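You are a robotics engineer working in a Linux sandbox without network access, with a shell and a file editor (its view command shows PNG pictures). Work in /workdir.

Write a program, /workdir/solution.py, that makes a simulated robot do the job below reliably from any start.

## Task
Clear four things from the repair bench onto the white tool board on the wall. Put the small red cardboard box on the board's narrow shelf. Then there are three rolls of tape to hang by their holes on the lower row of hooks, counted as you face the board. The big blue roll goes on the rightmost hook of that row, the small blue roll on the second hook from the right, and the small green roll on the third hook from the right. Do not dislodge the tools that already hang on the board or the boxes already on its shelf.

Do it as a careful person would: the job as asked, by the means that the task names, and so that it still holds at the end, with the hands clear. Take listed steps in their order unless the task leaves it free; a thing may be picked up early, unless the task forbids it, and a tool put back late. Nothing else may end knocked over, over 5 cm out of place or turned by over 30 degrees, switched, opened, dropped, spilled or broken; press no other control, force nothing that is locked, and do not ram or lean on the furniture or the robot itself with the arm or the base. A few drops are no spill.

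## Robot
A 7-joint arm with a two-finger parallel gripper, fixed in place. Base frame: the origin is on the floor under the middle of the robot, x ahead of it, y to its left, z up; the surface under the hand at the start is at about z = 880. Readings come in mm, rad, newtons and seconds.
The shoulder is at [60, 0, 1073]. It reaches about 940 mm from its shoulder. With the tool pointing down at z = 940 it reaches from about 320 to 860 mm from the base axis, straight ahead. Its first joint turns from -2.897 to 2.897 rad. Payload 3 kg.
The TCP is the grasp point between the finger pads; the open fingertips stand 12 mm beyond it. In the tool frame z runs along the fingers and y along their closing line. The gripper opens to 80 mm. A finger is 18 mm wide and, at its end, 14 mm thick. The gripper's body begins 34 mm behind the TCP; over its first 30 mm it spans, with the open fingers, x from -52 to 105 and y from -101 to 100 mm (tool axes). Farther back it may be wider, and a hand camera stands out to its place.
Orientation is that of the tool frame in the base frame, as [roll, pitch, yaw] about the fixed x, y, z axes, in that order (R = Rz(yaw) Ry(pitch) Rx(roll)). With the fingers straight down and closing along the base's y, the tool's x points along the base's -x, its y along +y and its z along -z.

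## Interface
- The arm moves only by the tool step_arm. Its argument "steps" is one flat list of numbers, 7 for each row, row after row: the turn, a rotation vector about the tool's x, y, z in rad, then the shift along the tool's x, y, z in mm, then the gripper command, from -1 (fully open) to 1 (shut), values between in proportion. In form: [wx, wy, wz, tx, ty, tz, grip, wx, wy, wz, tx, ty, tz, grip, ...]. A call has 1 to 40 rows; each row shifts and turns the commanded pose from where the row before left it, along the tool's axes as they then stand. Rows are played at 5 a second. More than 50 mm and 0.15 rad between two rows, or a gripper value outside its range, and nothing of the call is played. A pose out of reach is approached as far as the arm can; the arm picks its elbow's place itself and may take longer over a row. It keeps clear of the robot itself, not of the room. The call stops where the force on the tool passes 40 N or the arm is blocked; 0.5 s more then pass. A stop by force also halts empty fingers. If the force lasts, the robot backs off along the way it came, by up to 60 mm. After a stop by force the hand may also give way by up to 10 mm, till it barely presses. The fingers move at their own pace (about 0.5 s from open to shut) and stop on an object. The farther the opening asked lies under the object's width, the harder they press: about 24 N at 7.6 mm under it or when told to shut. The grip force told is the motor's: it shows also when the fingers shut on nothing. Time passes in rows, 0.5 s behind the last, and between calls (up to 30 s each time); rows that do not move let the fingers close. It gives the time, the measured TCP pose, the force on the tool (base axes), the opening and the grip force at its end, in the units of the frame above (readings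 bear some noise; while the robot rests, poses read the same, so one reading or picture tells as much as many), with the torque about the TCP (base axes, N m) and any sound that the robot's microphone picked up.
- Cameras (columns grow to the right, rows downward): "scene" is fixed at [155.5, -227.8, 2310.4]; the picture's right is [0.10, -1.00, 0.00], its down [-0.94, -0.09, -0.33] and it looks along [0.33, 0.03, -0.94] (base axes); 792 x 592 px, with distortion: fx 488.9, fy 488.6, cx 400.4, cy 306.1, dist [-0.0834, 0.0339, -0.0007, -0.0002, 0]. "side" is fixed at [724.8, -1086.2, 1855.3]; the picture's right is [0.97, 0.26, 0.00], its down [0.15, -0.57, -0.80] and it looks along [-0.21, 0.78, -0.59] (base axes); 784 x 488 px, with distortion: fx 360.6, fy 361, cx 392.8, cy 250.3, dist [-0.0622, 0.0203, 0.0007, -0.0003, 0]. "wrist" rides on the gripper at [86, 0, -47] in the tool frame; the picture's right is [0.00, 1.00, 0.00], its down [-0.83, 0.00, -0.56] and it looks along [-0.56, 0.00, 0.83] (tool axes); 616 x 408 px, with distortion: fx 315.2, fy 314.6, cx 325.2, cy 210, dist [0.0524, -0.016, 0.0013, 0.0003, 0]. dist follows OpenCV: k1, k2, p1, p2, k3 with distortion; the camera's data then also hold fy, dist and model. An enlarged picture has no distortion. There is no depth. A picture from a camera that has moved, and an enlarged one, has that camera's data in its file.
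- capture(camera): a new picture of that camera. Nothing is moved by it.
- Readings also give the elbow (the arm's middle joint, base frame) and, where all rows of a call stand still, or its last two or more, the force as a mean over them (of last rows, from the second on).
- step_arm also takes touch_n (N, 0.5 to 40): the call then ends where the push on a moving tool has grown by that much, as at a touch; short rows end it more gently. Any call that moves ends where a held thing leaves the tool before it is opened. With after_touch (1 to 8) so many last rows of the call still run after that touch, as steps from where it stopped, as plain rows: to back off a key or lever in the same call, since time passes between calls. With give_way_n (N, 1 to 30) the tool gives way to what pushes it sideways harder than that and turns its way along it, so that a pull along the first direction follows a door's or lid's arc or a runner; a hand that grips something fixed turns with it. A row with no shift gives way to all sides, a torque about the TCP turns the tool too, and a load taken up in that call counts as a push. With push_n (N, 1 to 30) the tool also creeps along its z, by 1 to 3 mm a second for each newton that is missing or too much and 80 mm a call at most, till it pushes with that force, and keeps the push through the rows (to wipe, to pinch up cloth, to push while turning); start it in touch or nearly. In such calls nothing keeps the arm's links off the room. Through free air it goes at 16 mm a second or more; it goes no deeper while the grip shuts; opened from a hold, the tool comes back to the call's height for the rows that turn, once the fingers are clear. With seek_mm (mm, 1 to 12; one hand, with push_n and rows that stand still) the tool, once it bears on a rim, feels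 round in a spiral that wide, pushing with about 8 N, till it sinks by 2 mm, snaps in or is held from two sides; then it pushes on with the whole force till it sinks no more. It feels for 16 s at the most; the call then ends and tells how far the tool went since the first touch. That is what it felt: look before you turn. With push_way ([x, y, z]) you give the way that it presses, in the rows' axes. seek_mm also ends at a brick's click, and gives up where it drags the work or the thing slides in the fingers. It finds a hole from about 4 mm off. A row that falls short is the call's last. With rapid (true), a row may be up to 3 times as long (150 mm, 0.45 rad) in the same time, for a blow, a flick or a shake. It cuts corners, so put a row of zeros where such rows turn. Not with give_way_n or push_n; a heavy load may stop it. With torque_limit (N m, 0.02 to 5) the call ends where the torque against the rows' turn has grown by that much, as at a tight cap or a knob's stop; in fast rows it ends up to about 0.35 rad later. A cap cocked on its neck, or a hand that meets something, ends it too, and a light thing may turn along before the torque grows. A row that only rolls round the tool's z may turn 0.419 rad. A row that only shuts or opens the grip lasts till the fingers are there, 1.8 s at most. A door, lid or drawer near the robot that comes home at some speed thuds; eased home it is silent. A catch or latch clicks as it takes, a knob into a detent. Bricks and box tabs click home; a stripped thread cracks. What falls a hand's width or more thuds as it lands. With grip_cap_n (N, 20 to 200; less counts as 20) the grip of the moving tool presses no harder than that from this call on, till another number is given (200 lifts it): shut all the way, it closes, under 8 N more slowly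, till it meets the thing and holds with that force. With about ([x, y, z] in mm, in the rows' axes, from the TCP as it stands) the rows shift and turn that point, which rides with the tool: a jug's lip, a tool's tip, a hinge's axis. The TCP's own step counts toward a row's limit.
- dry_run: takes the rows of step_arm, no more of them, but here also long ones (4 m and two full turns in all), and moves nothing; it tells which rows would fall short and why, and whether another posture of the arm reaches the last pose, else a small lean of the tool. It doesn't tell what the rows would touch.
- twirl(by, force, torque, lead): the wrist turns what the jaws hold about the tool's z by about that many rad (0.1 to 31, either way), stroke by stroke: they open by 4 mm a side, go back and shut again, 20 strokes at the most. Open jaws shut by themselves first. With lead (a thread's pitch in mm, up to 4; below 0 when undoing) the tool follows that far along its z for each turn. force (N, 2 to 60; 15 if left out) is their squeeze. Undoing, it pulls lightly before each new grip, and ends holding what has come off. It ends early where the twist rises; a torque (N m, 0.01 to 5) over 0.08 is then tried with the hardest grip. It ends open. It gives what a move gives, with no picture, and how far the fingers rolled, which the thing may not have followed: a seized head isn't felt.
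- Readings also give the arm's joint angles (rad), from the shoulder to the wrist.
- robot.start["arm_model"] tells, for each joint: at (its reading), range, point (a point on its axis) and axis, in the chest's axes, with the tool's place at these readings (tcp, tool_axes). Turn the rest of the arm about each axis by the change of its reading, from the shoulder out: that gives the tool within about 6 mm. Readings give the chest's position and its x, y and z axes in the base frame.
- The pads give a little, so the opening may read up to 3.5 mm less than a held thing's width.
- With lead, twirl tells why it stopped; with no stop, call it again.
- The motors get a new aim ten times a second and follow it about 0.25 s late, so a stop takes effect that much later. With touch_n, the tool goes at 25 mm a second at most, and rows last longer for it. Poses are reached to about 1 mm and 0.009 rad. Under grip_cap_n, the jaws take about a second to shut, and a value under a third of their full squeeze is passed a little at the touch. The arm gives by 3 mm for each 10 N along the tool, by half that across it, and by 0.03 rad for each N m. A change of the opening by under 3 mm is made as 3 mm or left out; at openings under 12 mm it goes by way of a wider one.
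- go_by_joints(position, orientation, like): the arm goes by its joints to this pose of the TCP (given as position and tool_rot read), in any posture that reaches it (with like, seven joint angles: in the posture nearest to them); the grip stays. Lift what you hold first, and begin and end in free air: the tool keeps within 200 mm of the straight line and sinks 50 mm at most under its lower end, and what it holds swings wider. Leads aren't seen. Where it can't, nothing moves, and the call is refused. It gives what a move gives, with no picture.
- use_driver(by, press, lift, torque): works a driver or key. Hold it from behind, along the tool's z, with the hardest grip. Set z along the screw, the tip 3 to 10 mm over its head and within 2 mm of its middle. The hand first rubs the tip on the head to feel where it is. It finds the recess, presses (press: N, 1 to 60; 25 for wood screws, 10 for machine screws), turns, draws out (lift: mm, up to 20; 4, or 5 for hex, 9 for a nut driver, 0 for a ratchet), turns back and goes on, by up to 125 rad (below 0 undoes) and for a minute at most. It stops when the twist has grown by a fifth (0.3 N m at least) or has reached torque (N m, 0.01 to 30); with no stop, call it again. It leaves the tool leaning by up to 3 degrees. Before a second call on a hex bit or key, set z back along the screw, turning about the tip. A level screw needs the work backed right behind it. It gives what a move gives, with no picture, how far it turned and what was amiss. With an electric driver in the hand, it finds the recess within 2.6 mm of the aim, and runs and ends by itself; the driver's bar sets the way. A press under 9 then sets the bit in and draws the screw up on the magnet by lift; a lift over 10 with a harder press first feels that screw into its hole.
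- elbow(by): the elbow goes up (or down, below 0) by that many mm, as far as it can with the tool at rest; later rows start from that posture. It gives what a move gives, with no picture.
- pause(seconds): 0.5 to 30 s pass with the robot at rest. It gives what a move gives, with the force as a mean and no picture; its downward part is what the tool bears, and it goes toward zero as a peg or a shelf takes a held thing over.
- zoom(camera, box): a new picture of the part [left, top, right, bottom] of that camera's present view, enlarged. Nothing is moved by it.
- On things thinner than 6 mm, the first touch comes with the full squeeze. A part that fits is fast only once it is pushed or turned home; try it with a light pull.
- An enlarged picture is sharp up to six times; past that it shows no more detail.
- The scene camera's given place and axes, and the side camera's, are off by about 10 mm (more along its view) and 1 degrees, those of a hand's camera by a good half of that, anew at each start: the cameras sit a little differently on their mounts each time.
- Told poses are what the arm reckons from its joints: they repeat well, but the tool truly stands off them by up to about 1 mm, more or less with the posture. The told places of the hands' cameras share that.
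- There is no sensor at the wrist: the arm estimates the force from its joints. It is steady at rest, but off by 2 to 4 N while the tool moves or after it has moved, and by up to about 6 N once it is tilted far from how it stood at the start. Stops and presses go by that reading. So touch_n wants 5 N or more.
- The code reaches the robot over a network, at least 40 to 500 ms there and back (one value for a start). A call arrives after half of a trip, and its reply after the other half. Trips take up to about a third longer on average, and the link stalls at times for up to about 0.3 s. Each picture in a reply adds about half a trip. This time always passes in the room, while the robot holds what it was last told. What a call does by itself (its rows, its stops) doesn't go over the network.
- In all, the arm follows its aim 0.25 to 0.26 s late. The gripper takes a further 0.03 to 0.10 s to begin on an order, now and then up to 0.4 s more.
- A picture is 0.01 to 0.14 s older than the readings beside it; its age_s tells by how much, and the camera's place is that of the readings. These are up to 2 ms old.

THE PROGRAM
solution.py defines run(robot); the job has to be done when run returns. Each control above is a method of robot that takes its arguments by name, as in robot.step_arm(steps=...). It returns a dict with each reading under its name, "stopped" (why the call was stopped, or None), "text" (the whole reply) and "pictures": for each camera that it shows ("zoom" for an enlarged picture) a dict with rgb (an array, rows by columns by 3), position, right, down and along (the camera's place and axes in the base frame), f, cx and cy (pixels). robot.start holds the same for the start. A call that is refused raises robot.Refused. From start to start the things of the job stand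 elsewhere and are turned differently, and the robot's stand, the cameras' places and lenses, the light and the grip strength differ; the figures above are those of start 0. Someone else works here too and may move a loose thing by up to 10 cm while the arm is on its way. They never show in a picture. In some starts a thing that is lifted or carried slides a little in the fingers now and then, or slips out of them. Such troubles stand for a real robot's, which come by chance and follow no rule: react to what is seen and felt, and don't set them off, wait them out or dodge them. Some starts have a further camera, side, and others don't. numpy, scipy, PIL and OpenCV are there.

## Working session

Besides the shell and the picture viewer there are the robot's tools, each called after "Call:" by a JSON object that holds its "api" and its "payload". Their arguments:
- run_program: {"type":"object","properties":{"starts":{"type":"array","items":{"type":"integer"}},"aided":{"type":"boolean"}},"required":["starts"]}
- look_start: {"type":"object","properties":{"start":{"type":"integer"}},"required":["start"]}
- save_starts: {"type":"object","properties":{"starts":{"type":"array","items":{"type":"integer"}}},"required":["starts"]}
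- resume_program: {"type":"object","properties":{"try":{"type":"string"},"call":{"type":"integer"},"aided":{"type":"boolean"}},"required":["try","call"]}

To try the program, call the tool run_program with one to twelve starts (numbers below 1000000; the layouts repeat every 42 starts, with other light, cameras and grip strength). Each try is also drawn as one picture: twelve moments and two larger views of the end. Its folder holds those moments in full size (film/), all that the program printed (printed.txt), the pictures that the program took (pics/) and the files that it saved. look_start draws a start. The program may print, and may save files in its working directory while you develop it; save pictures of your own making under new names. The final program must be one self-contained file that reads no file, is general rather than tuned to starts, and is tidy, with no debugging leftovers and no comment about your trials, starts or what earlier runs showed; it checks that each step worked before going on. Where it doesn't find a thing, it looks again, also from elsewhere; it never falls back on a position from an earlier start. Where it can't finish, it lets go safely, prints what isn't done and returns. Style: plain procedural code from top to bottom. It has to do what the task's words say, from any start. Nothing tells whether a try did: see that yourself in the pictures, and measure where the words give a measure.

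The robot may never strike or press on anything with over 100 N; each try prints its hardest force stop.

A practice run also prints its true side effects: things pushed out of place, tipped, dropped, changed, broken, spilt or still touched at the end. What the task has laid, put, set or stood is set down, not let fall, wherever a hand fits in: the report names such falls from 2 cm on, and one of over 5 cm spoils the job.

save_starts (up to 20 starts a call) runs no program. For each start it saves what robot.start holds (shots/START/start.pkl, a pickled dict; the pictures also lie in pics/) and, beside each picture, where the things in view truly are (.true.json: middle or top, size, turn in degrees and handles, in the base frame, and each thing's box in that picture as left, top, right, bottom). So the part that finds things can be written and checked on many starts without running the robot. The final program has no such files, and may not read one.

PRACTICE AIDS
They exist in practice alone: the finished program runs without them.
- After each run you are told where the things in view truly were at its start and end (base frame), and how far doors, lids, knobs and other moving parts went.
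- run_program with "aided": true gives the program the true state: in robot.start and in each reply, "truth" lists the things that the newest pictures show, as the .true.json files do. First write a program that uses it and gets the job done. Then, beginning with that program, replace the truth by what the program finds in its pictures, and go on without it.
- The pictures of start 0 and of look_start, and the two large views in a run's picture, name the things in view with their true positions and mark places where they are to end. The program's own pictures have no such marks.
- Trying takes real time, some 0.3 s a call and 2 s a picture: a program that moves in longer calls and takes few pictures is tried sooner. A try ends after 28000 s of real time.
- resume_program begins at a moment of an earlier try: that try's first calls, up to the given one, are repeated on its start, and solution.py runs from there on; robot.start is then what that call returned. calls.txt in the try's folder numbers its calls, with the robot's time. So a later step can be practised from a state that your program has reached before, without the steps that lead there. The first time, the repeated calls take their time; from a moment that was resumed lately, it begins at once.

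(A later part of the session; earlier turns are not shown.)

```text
truly, parts that move: d string tuning peg turns from 0 (shut) to 360 (open) degrees: -0 at the start, -0 to -0 on the way, -0 at the end; a string tuning peg turns from 0 (shut) to 360 (open) degrees: -0 at the start, -0 to -0 on the way, -0 at the end; low e tuning peg turns from 0 (shut) to 360 (open) degrees: -0 at the start, -0 to -0 on the way, -0 at the end; g string tuning peg turns from 0 (shut) to 360 (open) degrees: 0 at the start, 0 to 0 on the way, 0 at the end; b string tuning peg turns from 0 (shut) to 360 (open) degrees: 0 at the start, 0 to 0 on the way, 0 at the end; high e tuning peg turns from 0 (shut) to 360 (open) degrees: 0 at the start, 0 to 0 on the way, 0 at the end; high e guitar string turns from -1 (shut) to 1 (open) degrees: 0 at the start, 0 to 0 on the way, 0 at the end; b guitar string turns from -1 (shut) to 1 (open) degrees: 0 at the start, 0 to 0 on the way, 0 at the end
  refused [ 527.  147. 1373.] [-0.  -0.8  0.   2.1  0.   0.9 -0. ] [-0.7 -1.   0.8  2.3  0.   0.5  0.7] it found no way there; nothing
shelf 97.0 1298.7 [-185, 29] hooks [[91.2, -288.2, 1519.7, 1500.2, 22.2], [80.0, -34.3, 1515.7, 1499.7, 0.0], [80.1, 194.5, 1517.7, 1499.7, 0.0]] edge 220.0
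the red box [ 393.9 -284.7  900.7] [90.2 40.5 39.2] bench 881.0999999999999 tops 2414
    err [-0.1  1.3  0.7] grasp 24 [ 0.  0. 21.]
the big blue roll [ 329.6 -539.3  892.3] [55.7 41.3 24.5] bench 880.0999999999999 tops 2292
    err [-0.4  0.7  0.3] grasp 0 [ 0. 47.  6.]
the small blue roll [ 289.7 -339.2  889.7] [30.3 20.4 19.3] bench 880.0999999999999 tops 1507
    err [-0.3  0.8  0.7] grasp 4 [0. 0. 7.]
the small green roll [ 289.8 -229.3  890.5] [30.3 20.5 17.7] bench 881.5999999999999 tops 1487
    err [-0.2  0.7  1.5] grasp 32 [0. 0. 8.]
real 203 s

start 47: the program ran to its end; ended at 99 s after 67 calls; force stops 0; side effects: none; picture: runs/017_start47/film.png
truly, at the start (base frame, mm): fret wire box middle [429.0, -403.0, 900.0], turned 90.0 degrees; tool board shelf top [827.0, 80.0, 1308.0], turned -90.0 degrees; insulating tape middle [290.0, -230.0, 889.0], turned 90.0 degrees; bottom second tool board hook top [826.0, 194.0, 1503.0], turned -90.0 degrees; insulating tape middle [290.0, -340.0, 889.0], turned 90.0 degrees; bottom third tool board hook top [826.0, -34.0, 1503.0], turned -90.0 degrees; masking tape middle [330.0, -540.0, 892.0], turned 90.0 degrees; bottom right tool board hook top [819.0, -288.0, 1503.0], turned -90.0 degrees; screw box middle [827.0, 60.0, 1330.0], turned -93.0 degrees; d string tuning peg middle [520.0, -55.0, 979.0], turned to -0.0 degrees (shut 0.0, open 360.0); a string tuning peg middle [520.0, -15.0, 979.0], turned to -0.0 degrees (shut 0.0, open 360.0); low e tuning peg middle [520.0, 25.0, 979.0], turned to -0.0 degrees (shut 0.0, open 360.0); g string tuning peg middle [400.0, -55.0, 979.0], turned to 0.0 degrees (shut 0.0, open 360.0); screw box middle [827.0, 132.0, 1330.0], turned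 -87.0 degrees; b string tuning peg middle [400.0, -15.0, 979.0], turned to 0.0 degrees (shut 0.0, open 360.0); soldering iron middle [568.0, -197.0, 929.0], turned 0.0 degrees
truly, at the end (base frame, mm): fret wire box middle [429.0, -403.0, 900.0], turned 90.0 degrees; tool board shelf top [827.0, 80.0, 1308.0], turned -90.0 degrees; insulating tape middle [290.0, -230.0, 889.0], turned 90.0 degrees; bottom second tool board hook top [826.0, 194.0, 1503.0], turned -90.0 degrees; insulating tape middle [290.0, -340.0, 889.0], turned 90.0 degrees; bottom third tool board hook top [826.0, -34.0, 1503.0], turned -90.0 degrees; masking tape middle [330.0, -540.0, 892.0], turned 90.0 degrees; bottom right tool board hook top [819.0, -288.0, 1503.0], turned -90.0 degrees; g string tuning peg middle [400.0, -55.0, 979.0], turned to 0.0 degrees (shut 0.0, open 360.0); soldering station switch middle [513.0, -333.0, 917.0], turned to -18.0 degrees (shut -18.0, open 18.0); iron temperature knob middle [516.0, -280.0, 915.0], turned to -0.0 degrees (shut -135.0, open 135.0); open wax tin middle [310.0, -100.0, 888.0], turned 90.0 degrees; b string tuning peg middle [400.0, -15.0, 979.0], turned to 0.0 degrees (shut 0.0, open 360.0); soldering iron middle [568.0, -197.0, 929.0], turned 0.0 degrees; soldering iron cord middle [467.0, -162.0, 886.0]; clamped jack plug middle [500.0, -467.0, 921.0], turned -90.0 degrees
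truly, parts that move: d string tuning peg turns from 0 (shut) to 360 (open) degrees: -0 at the start, -0 to -0 on the way, -0 at the end; a string tuning peg turns from 0 (shut) to 360 (open) degrees: -0 at the start, -0 to -0 on the way, -0 at the end; low e tuning peg turns from 0 (shut) to 360 (open) degrees: -0 at the start, -0 to -0 on the way, -0 at the end; g string tuning peg turns from 0 (shut) to 360 (open) degrees: 0 at the start, 0 to 0 on the way, 0 at the end; b string tuning peg turns from 0 (shut) to 360 (open) degrees: 0 at the start, 0 to 0 on the way, 0 at the end; low e guitar string turns from -1 (shut) to 1 (open) degrees: 0 at the start, 0 to 0 on the way, 0 at the end; a guitar string turns from -1 (shut) to 1 (open) degrees: 0 at the start, 0 to 0 on the way, 0 at the end; d guitar string turns from -1 (shut) to 1 (open) degrees: 0 at the start, 0 to 0 on the way, 0 at the end
  refused [ 508.  153. 1367.] [-0.  -0.9  0.   2.2  0.   0.9 -0. ] [-0.7 -1.1  0.8  2.4  0.   0.5  0.7] it found no way there; nothing
shelf 97.0 1300.3 [-185, 27] hooks [[91.3, -285.6, 1520.3, 1501.8, 22.6], [80.1, -35.0, 1518.3, 1500.8, 0.0], [81.1, 193.7, 1519.3, 1501.3, 0.0]] edge 221.0
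the red box [ 429.9 -402.9  901.2] [89.  39.6 40.3] bench 881.0 tops 2986
    err [0.9 0.1 1.2] grasp 174 [12. -0. 20.]
the big blue roll [ 330.2 -540.1  892.5] [55.6 41.2 25. ] bench 880.0 tops 2681
    err [ 0.2 -0.1  0.5] grasp 0 [ 0. 47.  6.]
the small blue roll [ 290.2 -340.2  889.5] [30.4 20.4 19. ] bench 880.0 tops 1503
    err [ 0.2 -0.2  0.5] grasp 1 [0. 0. 8.]
the small green roll [ 290.4 -230.1  889.8] [30.4 20.3 18.7] bench 880.5 tops 1618
    err [ 0.4 -0.1  0.8] grasp 4 [0. 0. 8.]
real 209 s

start 48: the program ran to its end; ended at 85 s after 70 calls; force stops 0; side effects: none; picture: runs/017_start48/film.png
truly, at the start (base frame, mm): fret wire box middle [490.0, 60.0, 900.0], turned -98.0 degrees; tool board shelf top [528.0, 641.0, 1308.0], turned -45.0 degrees; insulating tape middle [368.0, 42.0, 889.0], turned 135.0 degrees; bottom second tool board hook top [447.0, 721.0, 1503.0], turned -45.0 degrees; insulating tape middle [445.0, -35.0, 889.0], turned 135.0 degrees; bottom third tool board hook top [608.0, 560.0, 1503.0], turned -45.0 degrees; masking tape middle [615.0, -148.0, 892.0], turned 135.0 degrees; bottom right tool board hook top [783.0, 375.0, 1503.0], turned -45.0 degrees; soldering station switch middle [598.0, 127.0, 917.0], turned to -18.0 degrees (shut -18.0, open 18.0); spare knob middle [965.0, 120.0, 1212.0], turned -23.0 degrees; iron temperature knob middle [563.0, 167.0, 915.0], turned to -0.0 degrees (shut -135.0, open 135.0); clamped jack plug middle [684.0, 23.0, 921.0], turned -45.0 degrees; boxed valve middle [950.0, 136.0, 1480.0], turned -45.0 degrees; soldering station middle [589.0, 221.0, 922.0], turned -45.0 degrees; spare knob middle [990.0, 94.0, 1212.0], turned -73.0 degrees; soldering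 iron middle [541.0, 262.0, 929.0], turned 45.0 degrees
truly, at the end (base frame, mm): fret wire box middle [490.0, 60.0, 900.0], turned -98.0 degrees; tool board shelf top [528.0, 641.0, 1308.0], turned -45.0 degrees; insulating tape middle [368.0, 42.0, 889.0], turned 135.0 degrees; bottom second tool board hook top [447.0, 721.0, 1503.0], turned -45.0 degrees; insulating tape middle [445.0, -35.0, 889.0], turned 135.0 degrees; bottom third tool board hook top [608.0, 560.0, 1503.0], turned -45.0 degrees; masking tape middle [615.0, -148.0, 892.0], turned 135.0 degrees; bottom right tool board hook top [783.0, 375.0, 1503.0], turned -45.0 degrees; g string tuning peg middle [322.0, 244.0, 979.0], turned to 0.0 degrees (shut 0.0, open 360.0); soldering station switch middle [598.0, 127.0, 917.0], turned to -18.0 degrees (shut -18.0, open 18.0); iron temperature knob middle [563.0, 167.0, 915.0], turned to -0.0 degrees (shut -135.0, open 135.0); open wax tin middle [290.0, 148.0, 888.0], turned 135.0 degrees; b string tuning peg middle [293.0, 272.0, 979.0], turned to 0.0 degrees (shut 0.0, open 360.0); soldering iron middle [541.0, 262.0, 929.0], turned 45.0 degrees; soldering iron cord middle [443.0, 220.0, 886.0]; clamped jack plug middle [684.0, 23.0, 921.0], turned -45.0 degrees
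truly, parts that move: soldering station switch turns from -18 (shut) to 18 (open) degrees: -18 at the start, -18 to -18 on the way, -18 at the end; iron temperature knob turns from -135 (shut) to 135 (open) degrees: -0 at the start, -0 to -0 on the way, -0 at the end; low e tuning peg turns from 0 (shut) to 360 (open) degrees: -0 at the start, -0 to -0 on the way, -0 at the end; a string tuning peg turns from 0 (shut) to 360 (open) degrees: -0 at the start, -0 to -0 on the way, -0 at the end; high e tuning peg turns from 0 (shut) to 360 (open) degrees: 0 at the start, 0 to 0 on the way, 0 at the end; d string tuning peg turns from 0 (shut) to 360 (open) degrees: -0 at the start, -0 to -0 on the way, -0 at the end; g string tuning peg turns from 0 (shut) to 360 (open) degrees: 0 at the start, 0 to 0 on the way, 0 at the end; high e guitar string turns from -1 (shut) to 1 (open) degrees: 0 at the start, 0 to 0 on the way, 0 at the end
  refused [ 277.  461. 1385.] [ 0.3 -0.8  0.2  2.1  0.4  0.9 -0.3] [ 0.  -1.   0.9  2.3 -0.   0.5  0.7] it found no way there; nothing
  refused [ 312.  441. 1434.] [ 1.2 -0.1  0.2  1.  -0.6  1.7  0.7] [ 1.3 -0.3  0.1  2.  -1.6  1.5  0.2] it found no way there; nothing
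shelf 98.0 1301.9 [-185, 27] hooks [[91.5, -289.0, 1520.9, 1502.4, 23.1], [80.4, -36.1, 1518.9, 1501.9, 0.0], [82.4, 192.0, 1521.9, 1501.9, 0.0]] edge 223.0
the red box [491.2  60.9 900.4] [89.6 39.4 39.7] bench 880.5999999999999 tops 3000
    err [1.2 0.9 0.4] grasp 32 [ 0.  0. 21.]
the big blue roll [ 616.6 -148.1  892.9] [55.5 41.1 24.7] bench 880.5999999999999 tops 2180
    err [ 1.6 -0.1  0.9] grasp 0 [ 0. 47.  6.]
the small blue roll [446.7 -35.3 889.1] [30.3 20.4 19. ] bench 879.5999999999999 tops 2018
    err [ 1.7 -0.3  0.1] grasp 36 [2. 0. 7.]
the small green roll [369.2  42.5 889.7] [30.3 20.4 18.2] bench 880.5999999999999 tops 1601
    err [1.2 0.5 0.7] grasp 90 [-3.  0.  7.]
real 245 s

start 50: the program ran to its end; ended at 84 s after 67 calls; force stops 0; side effects: none; picture: runs/017_start50/film.png
truly, at the start (base frame, mm): fret wire box middle [399.0, -272.0, 900.0], turned 134.0 degrees; tool board shelf top [827.0, 130.0, 1308.0], turned -90.0 degrees; insulating tape middle [290.0, -180.0, 889.0], turned 90.0 degrees; bottom second tool board hook top [826.0, 244.0, 1503.0], turned -90.0 degrees; insulating tape middle [290.0, -290.0, 889.0], turned 90.0 degrees; bottom third tool board hook top [826.0, 16.0, 1503.0], turned -90.0 degrees; masking tape middle [330.0, -490.0, 892.0], turned 90.0 degrees; bottom right tool board hook top [819.0, -238.0, 1503.0], turned -90.0 degrees; screw box middle [827.0, 110.0, 1330.0], turned -93.0 degrees; d string tuning peg middle [520.0, -5.0, 979.0], turned to -0.0 degrees (shut 0.0, open 360.0); a string tuning peg middle [520.0, 35.0, 979.0], turned to -0.0 degrees (shut 0.0, open 360.0); low e tuning peg middle [520.0, 75.0, 979.0], turned to -0.0 degrees (shut 0.0, open 360.0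); screw box middle [827.0, 182.0, 1330.0], turned -87.0 degrees; g string tuning peg middle [400.0, -5.0, 979.0], turned to 0.0 degrees (shut 0.0, open 360.0); soldering iron middle [568.0, -147.0, 929.0], turned 0.0 degrees; b string tuning peg middle [400.0, 35.0, 979.0], turned to 0.0 degrees (shut 0.0, open 360.0)
truly, at the end (base frame, mm): fret wire box middle [399.0, -272.0, 900.0], turned 134.0 degrees; tool board shelf top [827.0, 130.0, 1308.0], turned -90.0 degrees; insulating tape middle [290.0, -180.0, 889.0], turned 90.0 degrees; bottom second tool board hook top [826.0, 244.0, 1503.0], turned -90.0 degrees; insulating tape middle [290.0, -290.0, 889.0], turned 90.0 degrees; bottom third tool board hook top [826.0, 16.0, 1503.0], turned -90.0 degrees; masking tape middle [330.0, -490.0, 892.0], turned 90.0 degrees; bottom right tool board hook top [819.0, -238.0, 1503.0], turned -90.0 degrees; soldering station switch middle [513.0, -283.0, 917.0], turned to -18.0 degrees (shut -18.0, open 18.0); iron temperature knob middle [516.0, -230.0, 915.0], turned to -0.0 degrees (shut -135.0, open 135.0); g string tuning peg middle [400.0, -5.0, 979.0], turned to 0.0 degrees (shut 0.0, open 360.0); soldering iron middle [568.0, -147.0, 929.0], turned 0.0 degrees; open wax tin middle [310.0, -50.0, 888.0], turned 90.0 degrees; clamped jack plug middle [500.0, -417.0, 921.0], turned -90.0 degrees; soldering iron cord middle [467.0, -112.0, 886.0]; b string tuning peg middle [400.0, 35.0, 979.0], turned to 0.0 degrees (shut 0.0, open 360.0)
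truly, parts that move: d string tuning peg turns from 0 (shut) to 360 (open) degrees: -0 at the start, -0 to -0 on the way, -0 at the end; a string tuning peg turns from 0 (shut) to 360 (open) degrees: -0 at the start, -0 to -0 on the way, -0 at the end; low e tuning peg turns from 0 (shut) to 360 (open) degrees: -0 at the start, -0 to -0 on the way, -0 at the end; g string tuning peg turns from 0 (shut) to 360 (open) degrees: 0 at the start, 0 to 0 on the way, 0 at the end; b string tuning peg turns from 0 (shut) to 360 (open) degrees: 0 at the start, 0 to 0 on the way, 0 at the end; high e tuning peg turns from 0 (shut) to 360 (open) degrees: 0 at the start, 0 to 0 on the way, 0 at the end; high e guitar string turns from -1 (shut) to 1 (open) degrees: 0 at the start, 0 to 0 on the way, 0 at the end; b guitar string turns from -1 (shut) to 1 (open) degrees: 0 at the start, 0 to 0 on the way, 0 at the end
  refused [ 525.  179. 1368.] [ 0.  -0.8  0.   2.2  0.   0.9  0. ] [-0.7 -1.   0.9  2.3  0.   0.4  0.7] it found no way there; nothing
shelf 98.0 1299.6 [-133, 77] hooks [[92.0, -237.4, 1518.1, 1500.1, 24.4], [79.5, 15.7, 1515.6, 1499.6, 0.0], [82.0, 243.9, 1519.6, 1499.6, 0.0]] edge 219.0
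the red box [ 398.5 -271.1  900.6] [89.6 40.7 38.4] bench 881.4000000000001 tops 2539
    err [-0.5  0.9  0.6] grasp 40 [12. -0. 21.]
the big blue roll [ 329.1 -489.4  892.5] [55.6 41.3 24.2] bench 880.4000000000001 tops 2402
    err [-0.9  0.6  0.5] grasp 0 [-0. 47.  6.]
the small blue roll [ 289.3 -289.3  889.8] [30.3 20.5 18.8] bench 880.4000000000001 tops 1474
    err [-0.7  0.7  0.8] grasp 26 [0. 0. 8.]
the small green roll [ 289.2 -179.3  890.1] [30.3 20.5 17.5] bench 881.4000000000001 tops 1552
    err [-0.8  0.7  1.1] grasp 32 [-2.  0.  8.]
real 179 s

start 52: the program ran to its end; ended at 84 s after 67 calls; force stops 0; side effects: none; picture: runs/017_start52/film.png
truly, at the start (base frame, mm): fret wire box middle [369.0, -130.0, 900.0], turned 87.0 degrees; insulating tape middle [290.0, -130.0, 889.0], turned 90.0 degrees; bottom second tool board hook top [826.0, 294.0, 1503.0], turned -90.0 degrees; insulating tape middle [290.0, -240.0, 889.0], turned 90.0 degrees; bottom third tool board hook top [826.0, 66.0, 1503.0], turned -90.0 degrees; masking tape middle [330.0, -440.0, 892.0], turned 90.0 degrees; bottom right tool board hook top [819.0, -188.0, 1503.0], turned -90.0 degrees; screw box middle [827.0, 160.0, 1330.0], turned -93.0 degrees; d string tuning peg middle [520.0, 45.0, 979.0], turned to -0.0 degrees (shut 0.0, open 360.0); a string tuning peg middle [520.0, 85.0, 979.0], turned to -0.0 degrees (shut 0.0, open 360.0); low e tuning peg middle [520.0, 125.0, 979.0], turned to -0.0 degrees (shut 0.0, open 360.0); screw box middle [827.0, 232.0, 1330.0], turned -87.0 degrees; g string tuning peg middle [400.0, 45.0, 979.0], turned to 0.0 degrees (shut 0.0, open 360.0); soldering iron middle [568.0, -97.0, 929.0], turned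 0.0 degrees; b string tuning peg middle [400.0, 85.0, 979.0], turned to 0.0 degrees (shut 0.0, open 360.0); nut driver middle [855.0, -11.0, 1599.0], turned -165.0 degrees
truly, at the end (base frame, mm): fret wire box middle [369.0, -130.0, 900.0], turned 87.0 degrees; insulating tape middle [290.0, -130.0, 889.0], turned 90.0 degrees; bottom second tool board hook top [826.0, 294.0, 1503.0], turned -90.0 degrees; insulating tape middle [290.0, -240.0, 889.0], turned 90.0 degrees; bottom third tool board hook top [826.0, 66.0, 1503.0], turned -90.0 degrees; masking tape middle [330.0, -440.0, 892.0], turned 90.0 degrees; bottom right tool board hook top [819.0, -188.0, 1503.0], turned -90.0 degrees; iron temperature knob middle [516.0, -180.0, 915.0], turned to -0.0 degrees (shut -135.0, open 135.0); g string tuning peg middle [400.0, 45.0, 979.0], turned to 0.0 degrees (shut 0.0, open 360.0); soldering iron middle [568.0, -97.0, 929.0], turned 0.0 degrees; clamped jack plug middle [500.0, -367.0, 921.0], turned -90.0 degrees; soldering iron cord middle [467.0, -61.0, 886.0]; open wax tin middle [310.0, 0.0, 888.0], turned 90.0 degrees; soldering station middle [573.0, -160.0, 922.0], turned -90.0 degrees; b string tuning peg middle [400.0, 85.0, 979.0], turned to 0.0 degrees (shut 0.0, open 360.0); d string tuning peg middle [520.0, 45.0, 979.0], turned to -0.0 degrees (shut 0.0, open 360.0)
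truly, parts that move: d string tuning peg turns from 0 (shut) to 360 (open) degrees: -0 at the start, -0 to -0 on the way, -0 at the end; a string tuning peg turns from 0 (shut) to 360 (open) degrees: -0 at the start, -0 to -0 on the way, -0 at the end; low e tuning peg turns from 0 (shut) to 360 (open) degrees: -0 at the start, -0 to -0 on the way, -0 at the end; g string tuning peg turns from 0 (shut) to 360 (open) degrees: 0 at the start, 0 to 0 on the way, 0 at the end; b string tuning peg turns from 0 (shut) to 360 (open) degrees: 0 at the start, 0 to 0 on the way, 0 at the end; high e tuning peg turns from 0 (shut) to 360 (open) degrees: 0 at the start, 0 to 0 on the way, 0 at the end; high e guitar string turns from -1 (shut) to 1 (open) degrees: 0 at the start, 0 to 0 on the way, 0 at the end; b guitar string turns from -1 (shut) to 1 (open) degrees: 0 at the start, 0 to 0 on the way, 0 at the end
  refused [ 532.  206. 1375.] [ 0.  -0.8 -0.   2.1  0.   0.9  0. ] [-0.7 -1.   0.9  2.3  0.   0.4  0.7] it found no way there; nothing
shelf 97.0 1300.0 [-87, 129] hooks [[90.4, -188.7, 1521.0, 1500.5, 20.4], [81.3, 65.1, 1520.0, 1500.5, 0.0], [80.2, 294.7, 1521.0, 1500.5, 0.0]] edge 222.0
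the red box [ 371.  -129.8  899.6] [90.  40.9 38.5] bench 880.3 tops 2345
    err [ 2.   0.2 -0.4] grasp 189 [12.  0. 21.]
the big blue roll [ 331.3 -440.2  891.6] [55.5 41.2 24.7] bench 879.3 tops 2166
    err [ 1.3 -0.2 -0.4] grasp 0 [ 0. 47.  6.]
the small blue roll [ 291.1 -240.2  888.7] [30.4 20.4 18.9] bench 879.3 tops 1375
    err [ 1.1 -0.2 -0.3] grasp 0 [0. 0. 8.]
the small green roll [ 291.1 -130.2  889.3] [30.4 20.4 17. ] bench 880.8 tops 1515
    err [ 1.1 -0.2  0.3] grasp 364 [-3.  0.  8.]
real 202 s

start 54: the program ran to its end; ended at 86 s after 68 calls; force stops 0; side effects: none; picture: runs/017_start54/film.png
truly, at the start (base frame, mm): fret wire box middle [403.0, -190.0, 900.0], turned -44.0 degrees; tool board shelf top [827.0, 180.0, 1308.0], turned -90.0 degrees; insulating tape middle [290.0, -130.0, 889.0], turned 90.0 degrees; bottom second tool board hook top [826.0, 294.0, 1503.0], turned -90.0 degrees; insulating tape middle [290.0, -240.0, 889.0], turned 90.0 degrees; bottom third tool board hook top [826.0, 66.0, 1503.0], turned -90.0 degrees; masking tape middle [330.0, -440.0, 892.0], turned 90.0 degrees; bottom right tool board hook top [819.0, -188.0, 1503.0], turned -90.0 degrees; screw box middle [827.0, 160.0, 1330.0], turned -93.0 degrees; d string tuning peg middle [520.0, 45.0, 979.0], turned to -0.0 degrees (shut 0.0, open 360.0); a string tuning peg middle [520.0, 85.0, 979.0], turned to -0.0 degrees (shut 0.0, open 360.0); low e tuning peg middle [520.0, 125.0, 979.0], turned to -0.0 degrees (shut 0.0, open 360.0); screw box middle [827.0, 232.0, 1330.0], turned -87.0 degrees; g string tuning peg middle [400.0, 45.0, 979.0], turned to 0.0 degrees (shut 0.0, open 360.0); soldering iron middle [568.0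, -97.0, 929.0], turned 0.0 degrees; b string tuning peg middle [400.0, 85.0, 979.0], turned to 0.0 degrees (shut 0.0, open 360.0)
truly, at the end (base frame, mm): fret wire box middle [403.0, -190.0, 900.0], turned -44.0 degrees; tool board shelf top [827.0, 180.0, 1308.0], turned -90.0 degrees; insulating tape middle [290.0, -130.0, 889.0], turned 90.0 degrees; bottom second tool board hook top [826.0, 294.0, 1503.0], turned -90.0 degrees; insulating tape middle [290.0, -240.0, 889.0], turned 90.0 degrees; bottom third tool board hook top [826.0, 66.0, 1503.0], turned -90.0 degrees; masking tape middle [330.0, -440.0, 892.0], turned 90.0 degrees; bottom right tool board hook top [819.0, -188.0, 1503.0], turned -90.0 degrees; iron temperature knob middle [516.0, -180.0, 915.0], turned to -0.0 degrees (shut -135.0, open 135.0); g string tuning peg middle [400.0, 45.0, 979.0], turned to 0.0 degrees (shut 0.0, open 360.0); soldering iron middle [568.0, -97.0, 929.0], turned 0.0 degrees; clamped jack plug middle [500.0, -367.0, 921.0], turned -90.0 degrees; soldering iron cord middle [467.0, -61.0, 886.0]; open wax tin middle [310.0, 0.0, 888.0], turned 90.0 degrees; soldering station middle [573.0, -160.0, 922.0], turned -90.0 degrees; b string tuning peg middle [400.0, 85.0, 979.0], turned to 0.0 degrees (shut 0.0, open 360.0)
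truly, parts that move: d string tuning peg turns from 0 (shut) to 360 (open) degrees: -0 at the start, -0 to -0 on the way, -0 at the end; a string tuning peg turns from 0 (shut) to 360 (open) degrees: -0 at the start, -0 to -0 on the way, -0 at the end; low e tuning peg turns from 0 (shut) to 360 (open) degrees: -0 at the start, -0 to -0 on the way, -0 at the end; g string tuning peg turns from 0 (shut) to 360 (open) degrees: 0 at the start, 0 to 0 on the way, 0 at the end; b string tuning peg turns from 0 (shut) to 360 (open) degrees: 0 at the start, 0 to 0 on the way, 0 at the end; high e tuning peg turns from 0 (shut) to 360 (open) degrees: 0 at the start, 0 to 0 on the way, 0 at the end; high e guitar string turns from -1 (shut) to 1 (open) degrees: 0 at the start, 0 to 0 on the way, 0 at the end; b guitar string turns from -1 (shut) to 1 (open) degrees: 0 at the start, 0 to 0 on the way, 0 at the end
  refused [ 526.  209. 1384.] [-0.  -0.8 -0.   2.1  0.   0.9 -0. ] [-0.7 -1.   0.9  2.3 -0.   0.5  0.7] it found no way there; nothing
  refused [ 534.  171. 1432.] [ 0.6 -0.1  0.1  1.  -0.6  1.7  0.8] [ 0.6 -0.3  0.1  2.  -1.6  1.5  0.2] it found no way there; nothing
shelf 100.0 1301.7 [-86, 130] hooks [[90.8, -188.7, 1520.2, 1501.2, 21.3], [81.1, 65.6, 1519.7, 1500.7, 0.0], [80.9, 294.3, 1520.7, 1500.7, 0.0]] edge 221.0
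the red box [ 403.7 -189.3  901.2] [89.  39.9 39.3] bench 881.5 tops 2583
    err [0.7 0.7 1.2] grasp 266 [-12.   0.  21.]
the big blue roll [ 330.5 -439.6  893. ] [55.5 41.4 24. ] bench 881.0 tops 2365
    err [0.5 0.4 1. ] grasp 0 [-0. 47.  6.]
the small blue roll [ 290.5 -239.9  890. ] [30.2 20.5 19.1] bench 880.5 tops 1432
    err [0.5 0.1 1. ] grasp 3 [0. 0. 7.]
the small green roll [ 290.5 -129.8  890.6] [30.2 20.6 17.2] bench 882.0 tops 1548
    err [0.5 0.2 1.6] grasp 157 [-3.  0.  8.]
real 240 s

start 58: the program ran to its end; ended at 107 s after 67 calls; force stops 0; side effects: none; picture: runs/017_start58/film.png
truly, at the start (base frame, mm): fret wire box middle [408.0, -205.0, 900.0], turned -29.0 degrees; insulating tape middle [290.0, -130.0, 889.0], turned 90.0 degrees; bottom second tool board hook top [826.0, 294.0, 1503.0], turned -90.0 degrees; insulating tape middle [290.0, -240.0, 889.0], turned 90.0 degrees; bottom third tool board hook top [826.0, 66.0, 1503.0], turned -90.0 degrees; masking tape middle [330.0, -440.0, 892.0], turned 90.0 degrees; bottom right tool board hook top [819.0, -188.0, 1503.0], turned -90.0 degrees; screw box middle [827.0, 160.0, 1330.0], turned -93.0 degrees; d string tuning peg middle [520.0, 45.0, 979.0], turned to -0.0 degrees (shut 0.0, open 360.0); a string tuning peg middle [520.0, 85.0, 979.0], turned to -0.0 degrees (shut 0.0, open 360.0); low e tuning peg middle [520.0, 125.0, 979.0], turned to -0.0 degrees (shut 0.0, open 360.0); screw box middle [827.0, 232.0, 1330.0], turned -87.0 degrees; g string tuning peg middle [400.0, 45.0, 979.0], turned to 0.0 degrees (shut 0.0, open 360.0); soldering iron middle [568.0, -97.0, 929.0], turned 0.0 degrees; b string tuning peg middle [400.0,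 85.0, 979.0], turned to 0.0 degrees (shut 0.0, open 360.0); nut driver middle [855.0, -11.0, 1599.0], turned -165.0 degrees
truly, at the end (base frame, mm): fret wire box middle [408.0, -205.0, 900.0], turned -29.0 degrees; insulating tape middle [290.0, -130.0, 889.0], turned 90.0 degrees; bottom second tool board hook top [826.0, 294.0, 1503.0], turned -90.0 degrees; insulating tape middle [290.0, -240.0, 889.0], turned 90.0 degrees; bottom third tool board hook top [826.0, 66.0, 1503.0], turned -90.0 degrees; masking tape middle [330.0, -440.0, 892.0], turned 90.0 degrees; bottom right tool board hook top [819.0, -188.0, 1503.0], turned -90.0 degrees; soldering station switch middle [513.0, -233.0, 917.0], turned to -18.0 degrees (shut -18.0, open 18.0); iron temperature knob middle [516.0, -180.0, 915.0], turned to -0.0 degrees (shut -135.0, open 135.0); g string tuning peg middle [400.0, 45.0, 979.0], turned to 0.0 degrees (shut 0.0, open 360.0); soldering iron middle [568.0, -97.0, 929.0], turned 0.0 degrees; clamped jack plug middle [500.0, -367.0, 921.0], turned -90.0 degrees; soldering iron cord middle [467.0, -62.0, 886.0]; open wax tin middle [310.0, 0.0, 888.0], turned 90.0 degrees; soldering station middle [573.0, -160.0, 922.0], turned -90.0 degrees; b string tuning peg middle [400.0, 85.0, 979.0], turned to 0.0 degrees (shut 0.0, open 360.0)
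truly, parts that move: d string tuning peg turns from 0 (shut) to 360 (open) degrees: -0 at the start, -0 to -0 on the way, -0 at the end; a string tuning peg turns from 0 (shut) to 360 (open) degrees: -0 at the start, -0 to -0 on the way, -0 at the end; low e tuning peg turns from 0 (shut) to 360 (open) degrees: -0 at the start, -0 to -0 on the way, -0 at the end; g string tuning peg turns from 0 (shut) to 360 (open) degrees: 0 at the start, 0 to 0 on the way, 0 at the end; b string tuning peg turns from 0 (shut) to 360 (open) degrees: 0 at the start, 0 to 0 on the way, 0 at the end; high e tuning peg turns from 0 (shut) to 360 (open) degrees: 0 at the start, 0 to 0 on the way, 0 at the end; high e guitar string turns from -1 (shut) to 1 (open) degrees: 0 at the start, 0 to 0 on the way, 0 at the end; b guitar string turns from -1 (shut) to 1 (open) degrees: 0 at the start, 0 to 0 on the way, 0 at the end
  refused [ 523.  206. 1373.] [-0.  -0.9  0.   2.2  0.   0.9 -0. ] [-0.7 -1.   0.9  2.3  0.   0.4  0.7] it found no way there; nothing
shelf 98.0 1300.1 [-87, 129] hooks [[90.8, -189.4, 1519.6, 1500.1, 21.4], [81.1, 64.1, 1519.1, 1500.1, 0.0], [80.3, 293.3, 1520.1, 1499.6, 0.0]] edge 220.0
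the red box [ 407.7 -205.8  899.8] [89.9 41.2 37.7] bench 881.0 tops 2779
    err [-0.3 -0.8 -0.2] grasp 34 [12. -0. 22.]
the big blue roll [ 329.6 -441.2  892.2] [55.6 41.1 24.5] bench 880.0 tops 2519
    err [-0.4 -1.2  0.2] grasp 0 [ 0. 47.  6.]
the small blue roll [ 289.5 -240.8  889. ] [30.5 20.4 19. ] bench 879.5 tops 1411
    err [-0.5 -0.8  0. ] grasp 7 [0. 0. 7.]
the small green roll [ 289.7 -130.8  889.7] [30.5 20.4 17.3] bench 881.0 tops 1574
    err [-0.3 -0.8  0.7] grasp 110 [-3.  0.  8.]
real 263 s

start 61: the program ran to its end; ended at 81 s after 69 calls; force stops 0; side effects: none; picture: runs/017_start61/film.png
truly, at the start (base frame, mm): fret wire box middle [487.0, 12.0, 900.0], turned 135.0 degrees; tool board shelf top [528.0, 641.0, 1308.0], turned -45.0 degrees; insulating tape middle [368.0, 42.0, 889.0], turned 135.0 degrees; bottom second tool board hook top [447.0, 721.0, 1503.0], turned -45.0 degrees; insulating tape middle [445.0, -35.0, 889.0], turned 135.0 degrees; bottom third tool board hook top [608.0, 560.0, 1503.0], turned -45.0 degrees; masking tape middle [615.0, -148.0, 892.0], turned 135.0 degrees; bottom right tool board hook top [783.0, 375.0, 1503.0], turned -45.0 degrees; soldering station switch middle [598.0, 127.0, 917.0], turned to -18.0 degrees (shut -18.0, open 18.0); spare knob middle [965.0, 120.0, 1212.0], turned -23.0 degrees; iron temperature knob middle [563.0, 167.0, 915.0], turned to -0.0 degrees (shut -135.0, open 135.0); clamped jack plug middle [684.0, 23.0, 921.0], turned -45.0 degrees; boxed valve middle [950.0, 136.0, 1480.0], turned -45.0 degrees; spare knob middle [990.0, 94.0, 1212.0], turned -73.0 degrees; soldering station middle [589.0, 221.0, 922.0], turned -45.0 degrees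; soldering iron middle [541.0, 262.0, 929.0], turned 45.0 degrees
truly, at the end (base frame, mm): fret wire box middle [487.0, 12.0, 900.0], turned 135.0 degrees; tool board shelf top [528.0, 641.0, 1308.0], turned -45.0 degrees; insulating tape middle [368.0, 42.0, 889.0], turned 135.0 degrees; bottom second tool board hook top [447.0, 721.0, 1503.0], turned -45.0 degrees; insulating tape middle [445.0, -35.0, 889.0], turned 135.0 degrees; bottom third tool board hook top [608.0, 560.0, 1503.0], turned -45.0 degrees; masking tape middle [615.0, -148.0, 892.0], turned 135.0 degrees; bottom right tool board hook top [783.0, 375.0, 1503.0], turned -45.0 degrees; g string tuning peg middle [322.0, 244.0, 979.0], turned to 0.0 degrees (shut 0.0, open 360.0); soldering station switch middle [598.0, 127.0, 917.0], turned to -18.0 degrees (shut -18.0, open 18.0); iron temperature knob middle [563.0, 167.0, 915.0], turned to -0.0 degrees (shut -135.0, open 135.0); open wax tin middle [290.0, 148.0, 888.0], turned 135.0 degrees; b string tuning peg middle [293.0, 272.0, 979.0], turned to 0.0 degrees (shut 0.0, open 360.0); soldering iron middle [541.0, 262.0, 929.0], turned 45.0 degrees; soldering iron cord middle [444.0, 216.0, 886.0]; clamped jack plug middle [684.0, 23.0, 921.0], turned -45.0 degrees
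truly, parts that move: soldering station switch turns from -18 (shut) to 18 (open) degrees: -18 at the start, -18 to -18 on the way, -18 at the end; iron temperature knob turns from -135 (shut) to 135 (open) degrees: -0 at the start, -0 to -0 on the way, -0 at the end; low e tuning peg turns from 0 (shut) to 360 (open) degrees: -0 at the start, -0 to -0 on the way, -0 at the end; a string tuning peg turns from 0 (shut) to 360 (open) degrees: -0 at the start, -0 to -0 on the way, -0 at the end; high e tuning peg turns from 0 (shut) to 360 (open) degrees: 0 at the start, 0 to 0 on the way, 0 at the end; d string tuning peg turns from 0 (shut) to 360 (open) degrees: -0 at the start, -0 to -0 on the way, -0 at the end; g string tuning peg turns from 0 (shut) to 360 (open) degrees: 0 at the start, 0 to 0 on the way, 0 at the end; high e guitar string turns from -1 (shut) to 1 (open) degrees: 0 at the start, 0 to 0 on the way, 0 at the end
  refused [ 271.  466. 1371.] [ 0.4 -0.8  0.2  2.1  0.4  0.9 -0.3] [ 0.  -1.   0.9  2.3  0.   0.4  0.7] it found no way there; nothing
shelf 98.0 1299.4 [-182, 28] hooks [[90.5, -287.7, 1518.4, 1499.9, 23.0], [79.3, -34.0, 1516.4, 1499.4, 0.0], [81.2, 194.9, 1519.4, 1499.9, 0.0]] edge 220.0
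the red box [486.3  12.7 901.1] [89.  40.5 40.1] bench 881.0999999999999 tops 2496
    err [-0.7  0.7  1.1] grasp 560 [ 7.  0. 23.]
the big blue roll [ 615.1 -147.2  892.6] [55.7 41.3 24.9] bench 880.0999999999999 tops 2394
    err [0.1 0.8 0.6] grasp 0 [ 0. 47.  6.]
the small blue roll [445.1 -34.4 889.2] [30.5 20.5 19.3] bench 879.5999999999999 tops 1949
    err [0.1 0.6 0.2] grasp 96 [3. 0. 7.]
the small green roll [367.3  43.3 889.8] [30.4 20.4 18.5] bench 880.5999999999999 tops 1640
    err [-0.7  1.3  0.8] grasp 68 [-2.  0.  8.]
real 232 s

start 85: the program ran to its end; ended at 96 s after 67 calls; force stops 0; side effects: none; picture: runs/017_start85/film.png
truly, at the start (base frame, mm): fret wire box middle [632.0, -116.0, 900.0], turned -114.0 degrees; tool board shelf top [599.0, 571.0, 1308.0], turned -45.0 degrees; insulating tape middle [438.0, -28.0, 889.0], turned 135.0 degrees; bottom second tool board hook top [517.0, 651.0, 1503.0], turned -45.0 degrees; insulating tape middle [516.0, -106.0, 889.0], turned 135.0 degrees; bottom third tool board hook top [679.0, 489.0, 1503.0], turned -45.0 degrees; masking tape middle [686.0, -219.0, 892.0], turned 135.0 degrees; bottom right tool board hook top [854.0, 305.0, 1503.0], turned -45.0 degrees; soldering station switch middle [669.0, 57.0, 917.0], turned to -18.0 degrees (shut -18.0, open 18.0); iron temperature knob middle [633.0, 96.0, 915.0], turned to -0.0 degrees (shut -135.0, open 135.0); g string tuning peg middle [392.0, 173.0, 979.0], turned to 0.0 degrees (shut 0.0, open 360.0); soldering iron middle [612.0, 192.0, 929.0], turned 45.0 degrees; clamped jack plug middle [755.0, -48.0, 921.0], turned -45.0 degrees
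truly, at the end (base frame, mm): fret wire box middle [632.0, -116.0, 900.0], turned -114.0 degrees; tool board shelf top [599.0, 571.0, 1308.0], turned -45.0 degrees; insulating tape middle [438.0, -28.0, 889.0], turned 135.0 degrees; bottom second tool board hook top [517.0, 651.0, 1503.0], turned -45.0 degrees; insulating tape middle [516.0, -106.0, 889.0], turned 135.0 degrees; bottom third tool board hook top [679.0, 489.0, 1503.0], turned -45.0 degrees; masking tape middle [686.0, -219.0, 892.0], turned 135.0 degrees; bottom right tool board hook top [854.0, 305.0, 1503.0], turned -45.0 degrees; g string tuning peg middle [392.0, 173.0, 979.0], turned to 0.0 degrees (shut 0.0, open 360.0); open wax tin middle [361.0, 78.0, 888.0], turned 135.0 degrees; b string tuning peg middle [364.0, 202.0, 979.0], turned to 0.0 degrees (shut 0.0, open 360.0); iron temperature knob middle [633.0, 96.0, 915.0], turned to -0.0 degrees (shut -135.0, open 135.0); soldering station switch middle [669.0, 57.0, 917.0], turned to -18.0 degrees (shut -18.0, open 18.0); soldering iron cord middle [515.0, 145.0, 886.0]; high e tuning peg middle [336.0, 230.0, 979.0], turned to 0.0 degrees (shut 0.0, open 360.0); soldering iron middle [612.0, 192.0, 929.0], turned 45.0 degrees
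truly, parts that move: soldering station switch turns from -18 (shut) to 18 (open) degrees: -18 at the start, -18 to -18 on the way, -18 at the end; iron temperature knob turns from -135 (shut) to 135 (open) degrees: -0 at the start, -0 to -0 on the way, -0 at the end; g string tuning peg turns from 0 (shut) to 360 (open) degrees: 0 at the start, 0 to 0 on the way, 0 at the end; low e guitar string turns from -1 (shut) to 1 (open) degrees: 0 at the start, 0 to 0 on the way, 0 at the end; a guitar string turns from -1 (shut) to 1 (open) degrees: 0 at the start, 0 to 0 on the way, 0 at the end; low e tuning peg turns from 0 (shut) to 360 (open) degrees: -0 at the start, -0 to -0 on the way, -0 at the end; d guitar string turns from -1 (shut) to 1 (open) degrees: 0 at the start, 0 to 0 on the way, 0 at the end; a string tuning peg turns from 0 (shut) to 360 (open) degrees: -0 at the start, -0 to -0 on the way, -0 at the end
  refused [ 312.  424. 1362.] [ 0.3 -0.9  0.2  2.2  0.5  0.9 -0.3] [-0.  -1.   0.9  2.3  0.1  0.4  0.7] it found no way there; nothing
shelf 95.0 1298.2 [-284, -72] hooks [[91.0, -389.6, 1520.7, 1500.7, 21.8], [81.8, -135.3, 1520.2, 1500.2, 0.0], [82.0, 93.3, 1520.2, 1500.2, 0.0]] edge 221.0
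the red box [ 631.2 -115.1  901.2] [90.6 40.7 39.3] bench 881.5999999999999 tops 2011
    err [-0.8  0.9  1.2] grasp 24 [12. -0. 21.]
the big blue roll [ 685.  -218.3  894.1] [55.8 41.2 24.1] bench 882.0999999999999 tops 2585
    err [-1.   0.7  2.1] grasp 0 [ 0. 47.  6.]
the small blue roll [ 515.6 -105.2  890.3] [30.5 20.4 19.4] bench 880.5999999999999 tops 1879
    err [-0.4  0.8  1.3] grasp 3 [0. 0. 7.]
the small green roll [437.9 -27.7 890.9] [30.5 20.3 18.6] bench 881.5999999999999 tops 1646
    err [-0.1  0.3  1.9] grasp 6 [0. 0. 8.]
real 208 s

start 95: the program ran to its end; ended at 82 s after 69 calls; force stops 0; side effects: none; picture: runs/017_start95/film.png
truly, at the start (base frame, mm): fret wire box middle [435.0, 186.0, 900.0], turned 36.0 degrees; tool board shelf top [457.0, 783.0, 1308.0], turned -45.0 degrees; insulating tape middle [297.0, 184.0, 889.0], turned 135.0 degrees; bottom second tool board hook top [376.0, 863.0, 1503.0], turned -45.0 degrees; insulating tape middle [375.0, 106.0, 889.0], turned 135.0 degrees; bottom third tool board hook top [537.0, 701.0, 1503.0], turned -45.0 degrees; masking tape middle [544.0, -7.0, 892.0], turned 135.0 degrees; bottom right tool board hook top [712.0, 517.0, 1503.0], turned -45.0 degrees; valve heater switch middle [669.0, -109.0, 972.0], turned to -18.0 degrees (shut -18.0, open 18.0); valve type dial middle [728.0, -170.0, 969.0], turned to -50.0 degrees (shut -50.0, open 50.0); solvent dish middle [628.0, -192.0, 889.0], turned -45.0 degrees; valve test button middle [799.0, -240.0, 963.0], slid to -0.0 (shut 0.0, open 3.0); valve tester middle [778.0, -141.0, 927.0], turned -45.0 degrees
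truly, at the end (base frame, mm): fret wire box middle [435.0, 186.0, 900.0], turned 36.0 degrees; tool board shelf top [457.0, 783.0, 1308.0], turned -45.0 degrees; insulating tape middle [297.0, 184.0, 889.0], turned 135.0 degrees; bottom second tool board hook top [376.0, 863.0, 1503.0], turned -45.0 degrees; insulating tape middle [375.0, 106.0, 889.0], turned 135.0 degrees; bottom third tool board hook top [537.0, 701.0, 1503.0], turned -45.0 degrees; masking tape middle [544.0, -7.0, 892.0], turned 135.0 degrees; bottom right tool board hook top [712.0, 517.0, 1503.0], turned -45.0 degrees; soldering station switch middle [528.0, 269.0, 917.0], turned to -18.0 degrees (shut -18.0, open 18.0); iron temperature knob middle [492.0, 308.0, 915.0], turned to -0.0 degrees (shut -135.0, open 135.0); g string tuning peg middle [251.0, 385.0, 979.0], turned to 0.0 degrees (shut 0.0, open 360.0); soldering iron middle [470.0, 404.0, 929.0], turned 45.0 degrees; soldering iron cord middle [374.0, 357.0, 886.0]; open wax tin middle [219.0, 290.0, 888.0], turned 135.0 degrees; clamped jack plug middle [613.0, 164.0, 921.0], turned -45.0 degrees; b string tuning peg middle [223.0, 414.0, 979.0], turned to 0.0 degrees (shut 0.0, open 360.0)
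truly, parts that move: valve heater switch turns from -18 (shut) to 18 (open) degrees: -18 at the start, -18 to -18 on the way, -18 at the end; valve type dial turns from -50 (shut) to 50 (open) degrees: -50 at the start, -50 to -50 on the way, -50 at the end; valve test button slides from 0 (shut) to 3 (open) mm: -0 at the start, -0 to -0 on the way, -0 at the end; low e tuning peg turns from 0 (shut) to 360 (open) degrees: -0 at the start, -0 to -0 on the way, -0 at the end; a string tuning peg turns from 0 (shut) to 360 (open) degrees: -0 at the start, -0 to -0 on the way, -0 at the end; high e tuning peg turns from 0 (shut) to 360 (open) degrees: 0 at the start, 0 to 0 on the way, 0 at the end; d string tuning peg turns from 0 (shut) to 360 (open) degrees: -0 at the start, -0 to -0 on the way, -0 at the end; g string tuning peg turns from 0 (shut) to 360 (open) degrees: 0 at the start, 0 to 0 on the way, 0 at the end
  refused [ 271.  534. 1442.] [ 1.4  0.1  0.1  0.9 -0.6  1.6  0.7] [ 1.4 -0.2  0.1  1.8 -1.6  1.4  0.2] it found no way there; nothing
shelf 98.0 1299.2 [-35, 179] hooks [[89.1, -138.9, 1518.7, 1500.2, 23.1], [81.0, 116.6, 1519.2, 1499.2, 0.0], [80.1, 346.0, 1519.2, 1499.2, 0.0]] edge 272.0
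the red box [434.2 186.7 899.9] [89.7 39.8 40. ] bench 879.9000000000001 tops 2857
    err [-0.8  0.7 -0.1] grasp 2 [ 0.  0. 20.]
the big blue roll [544.   -6.  892.4] [55.6 41.1 23.9] bench 880.4000000000001 tops 2308
    err [0.  1.  0.4] grasp 0 [-0. 47.  6.]
the small blue roll [374.3 107.  889.9] [30.4 20.3 19. ] bench 880.4000000000001 tops 1844
    err [-0.7  1.   0.9] grasp 43 [2. 0. 7.]
the small green roll [296.4 184.6 890. ] [30.3 20.3 18.1] bench 880.9000000000001 tops 1720
    err [-0.6  0.6  1. ] grasp 34 [-2.  0.  8.]
real 194 s
```

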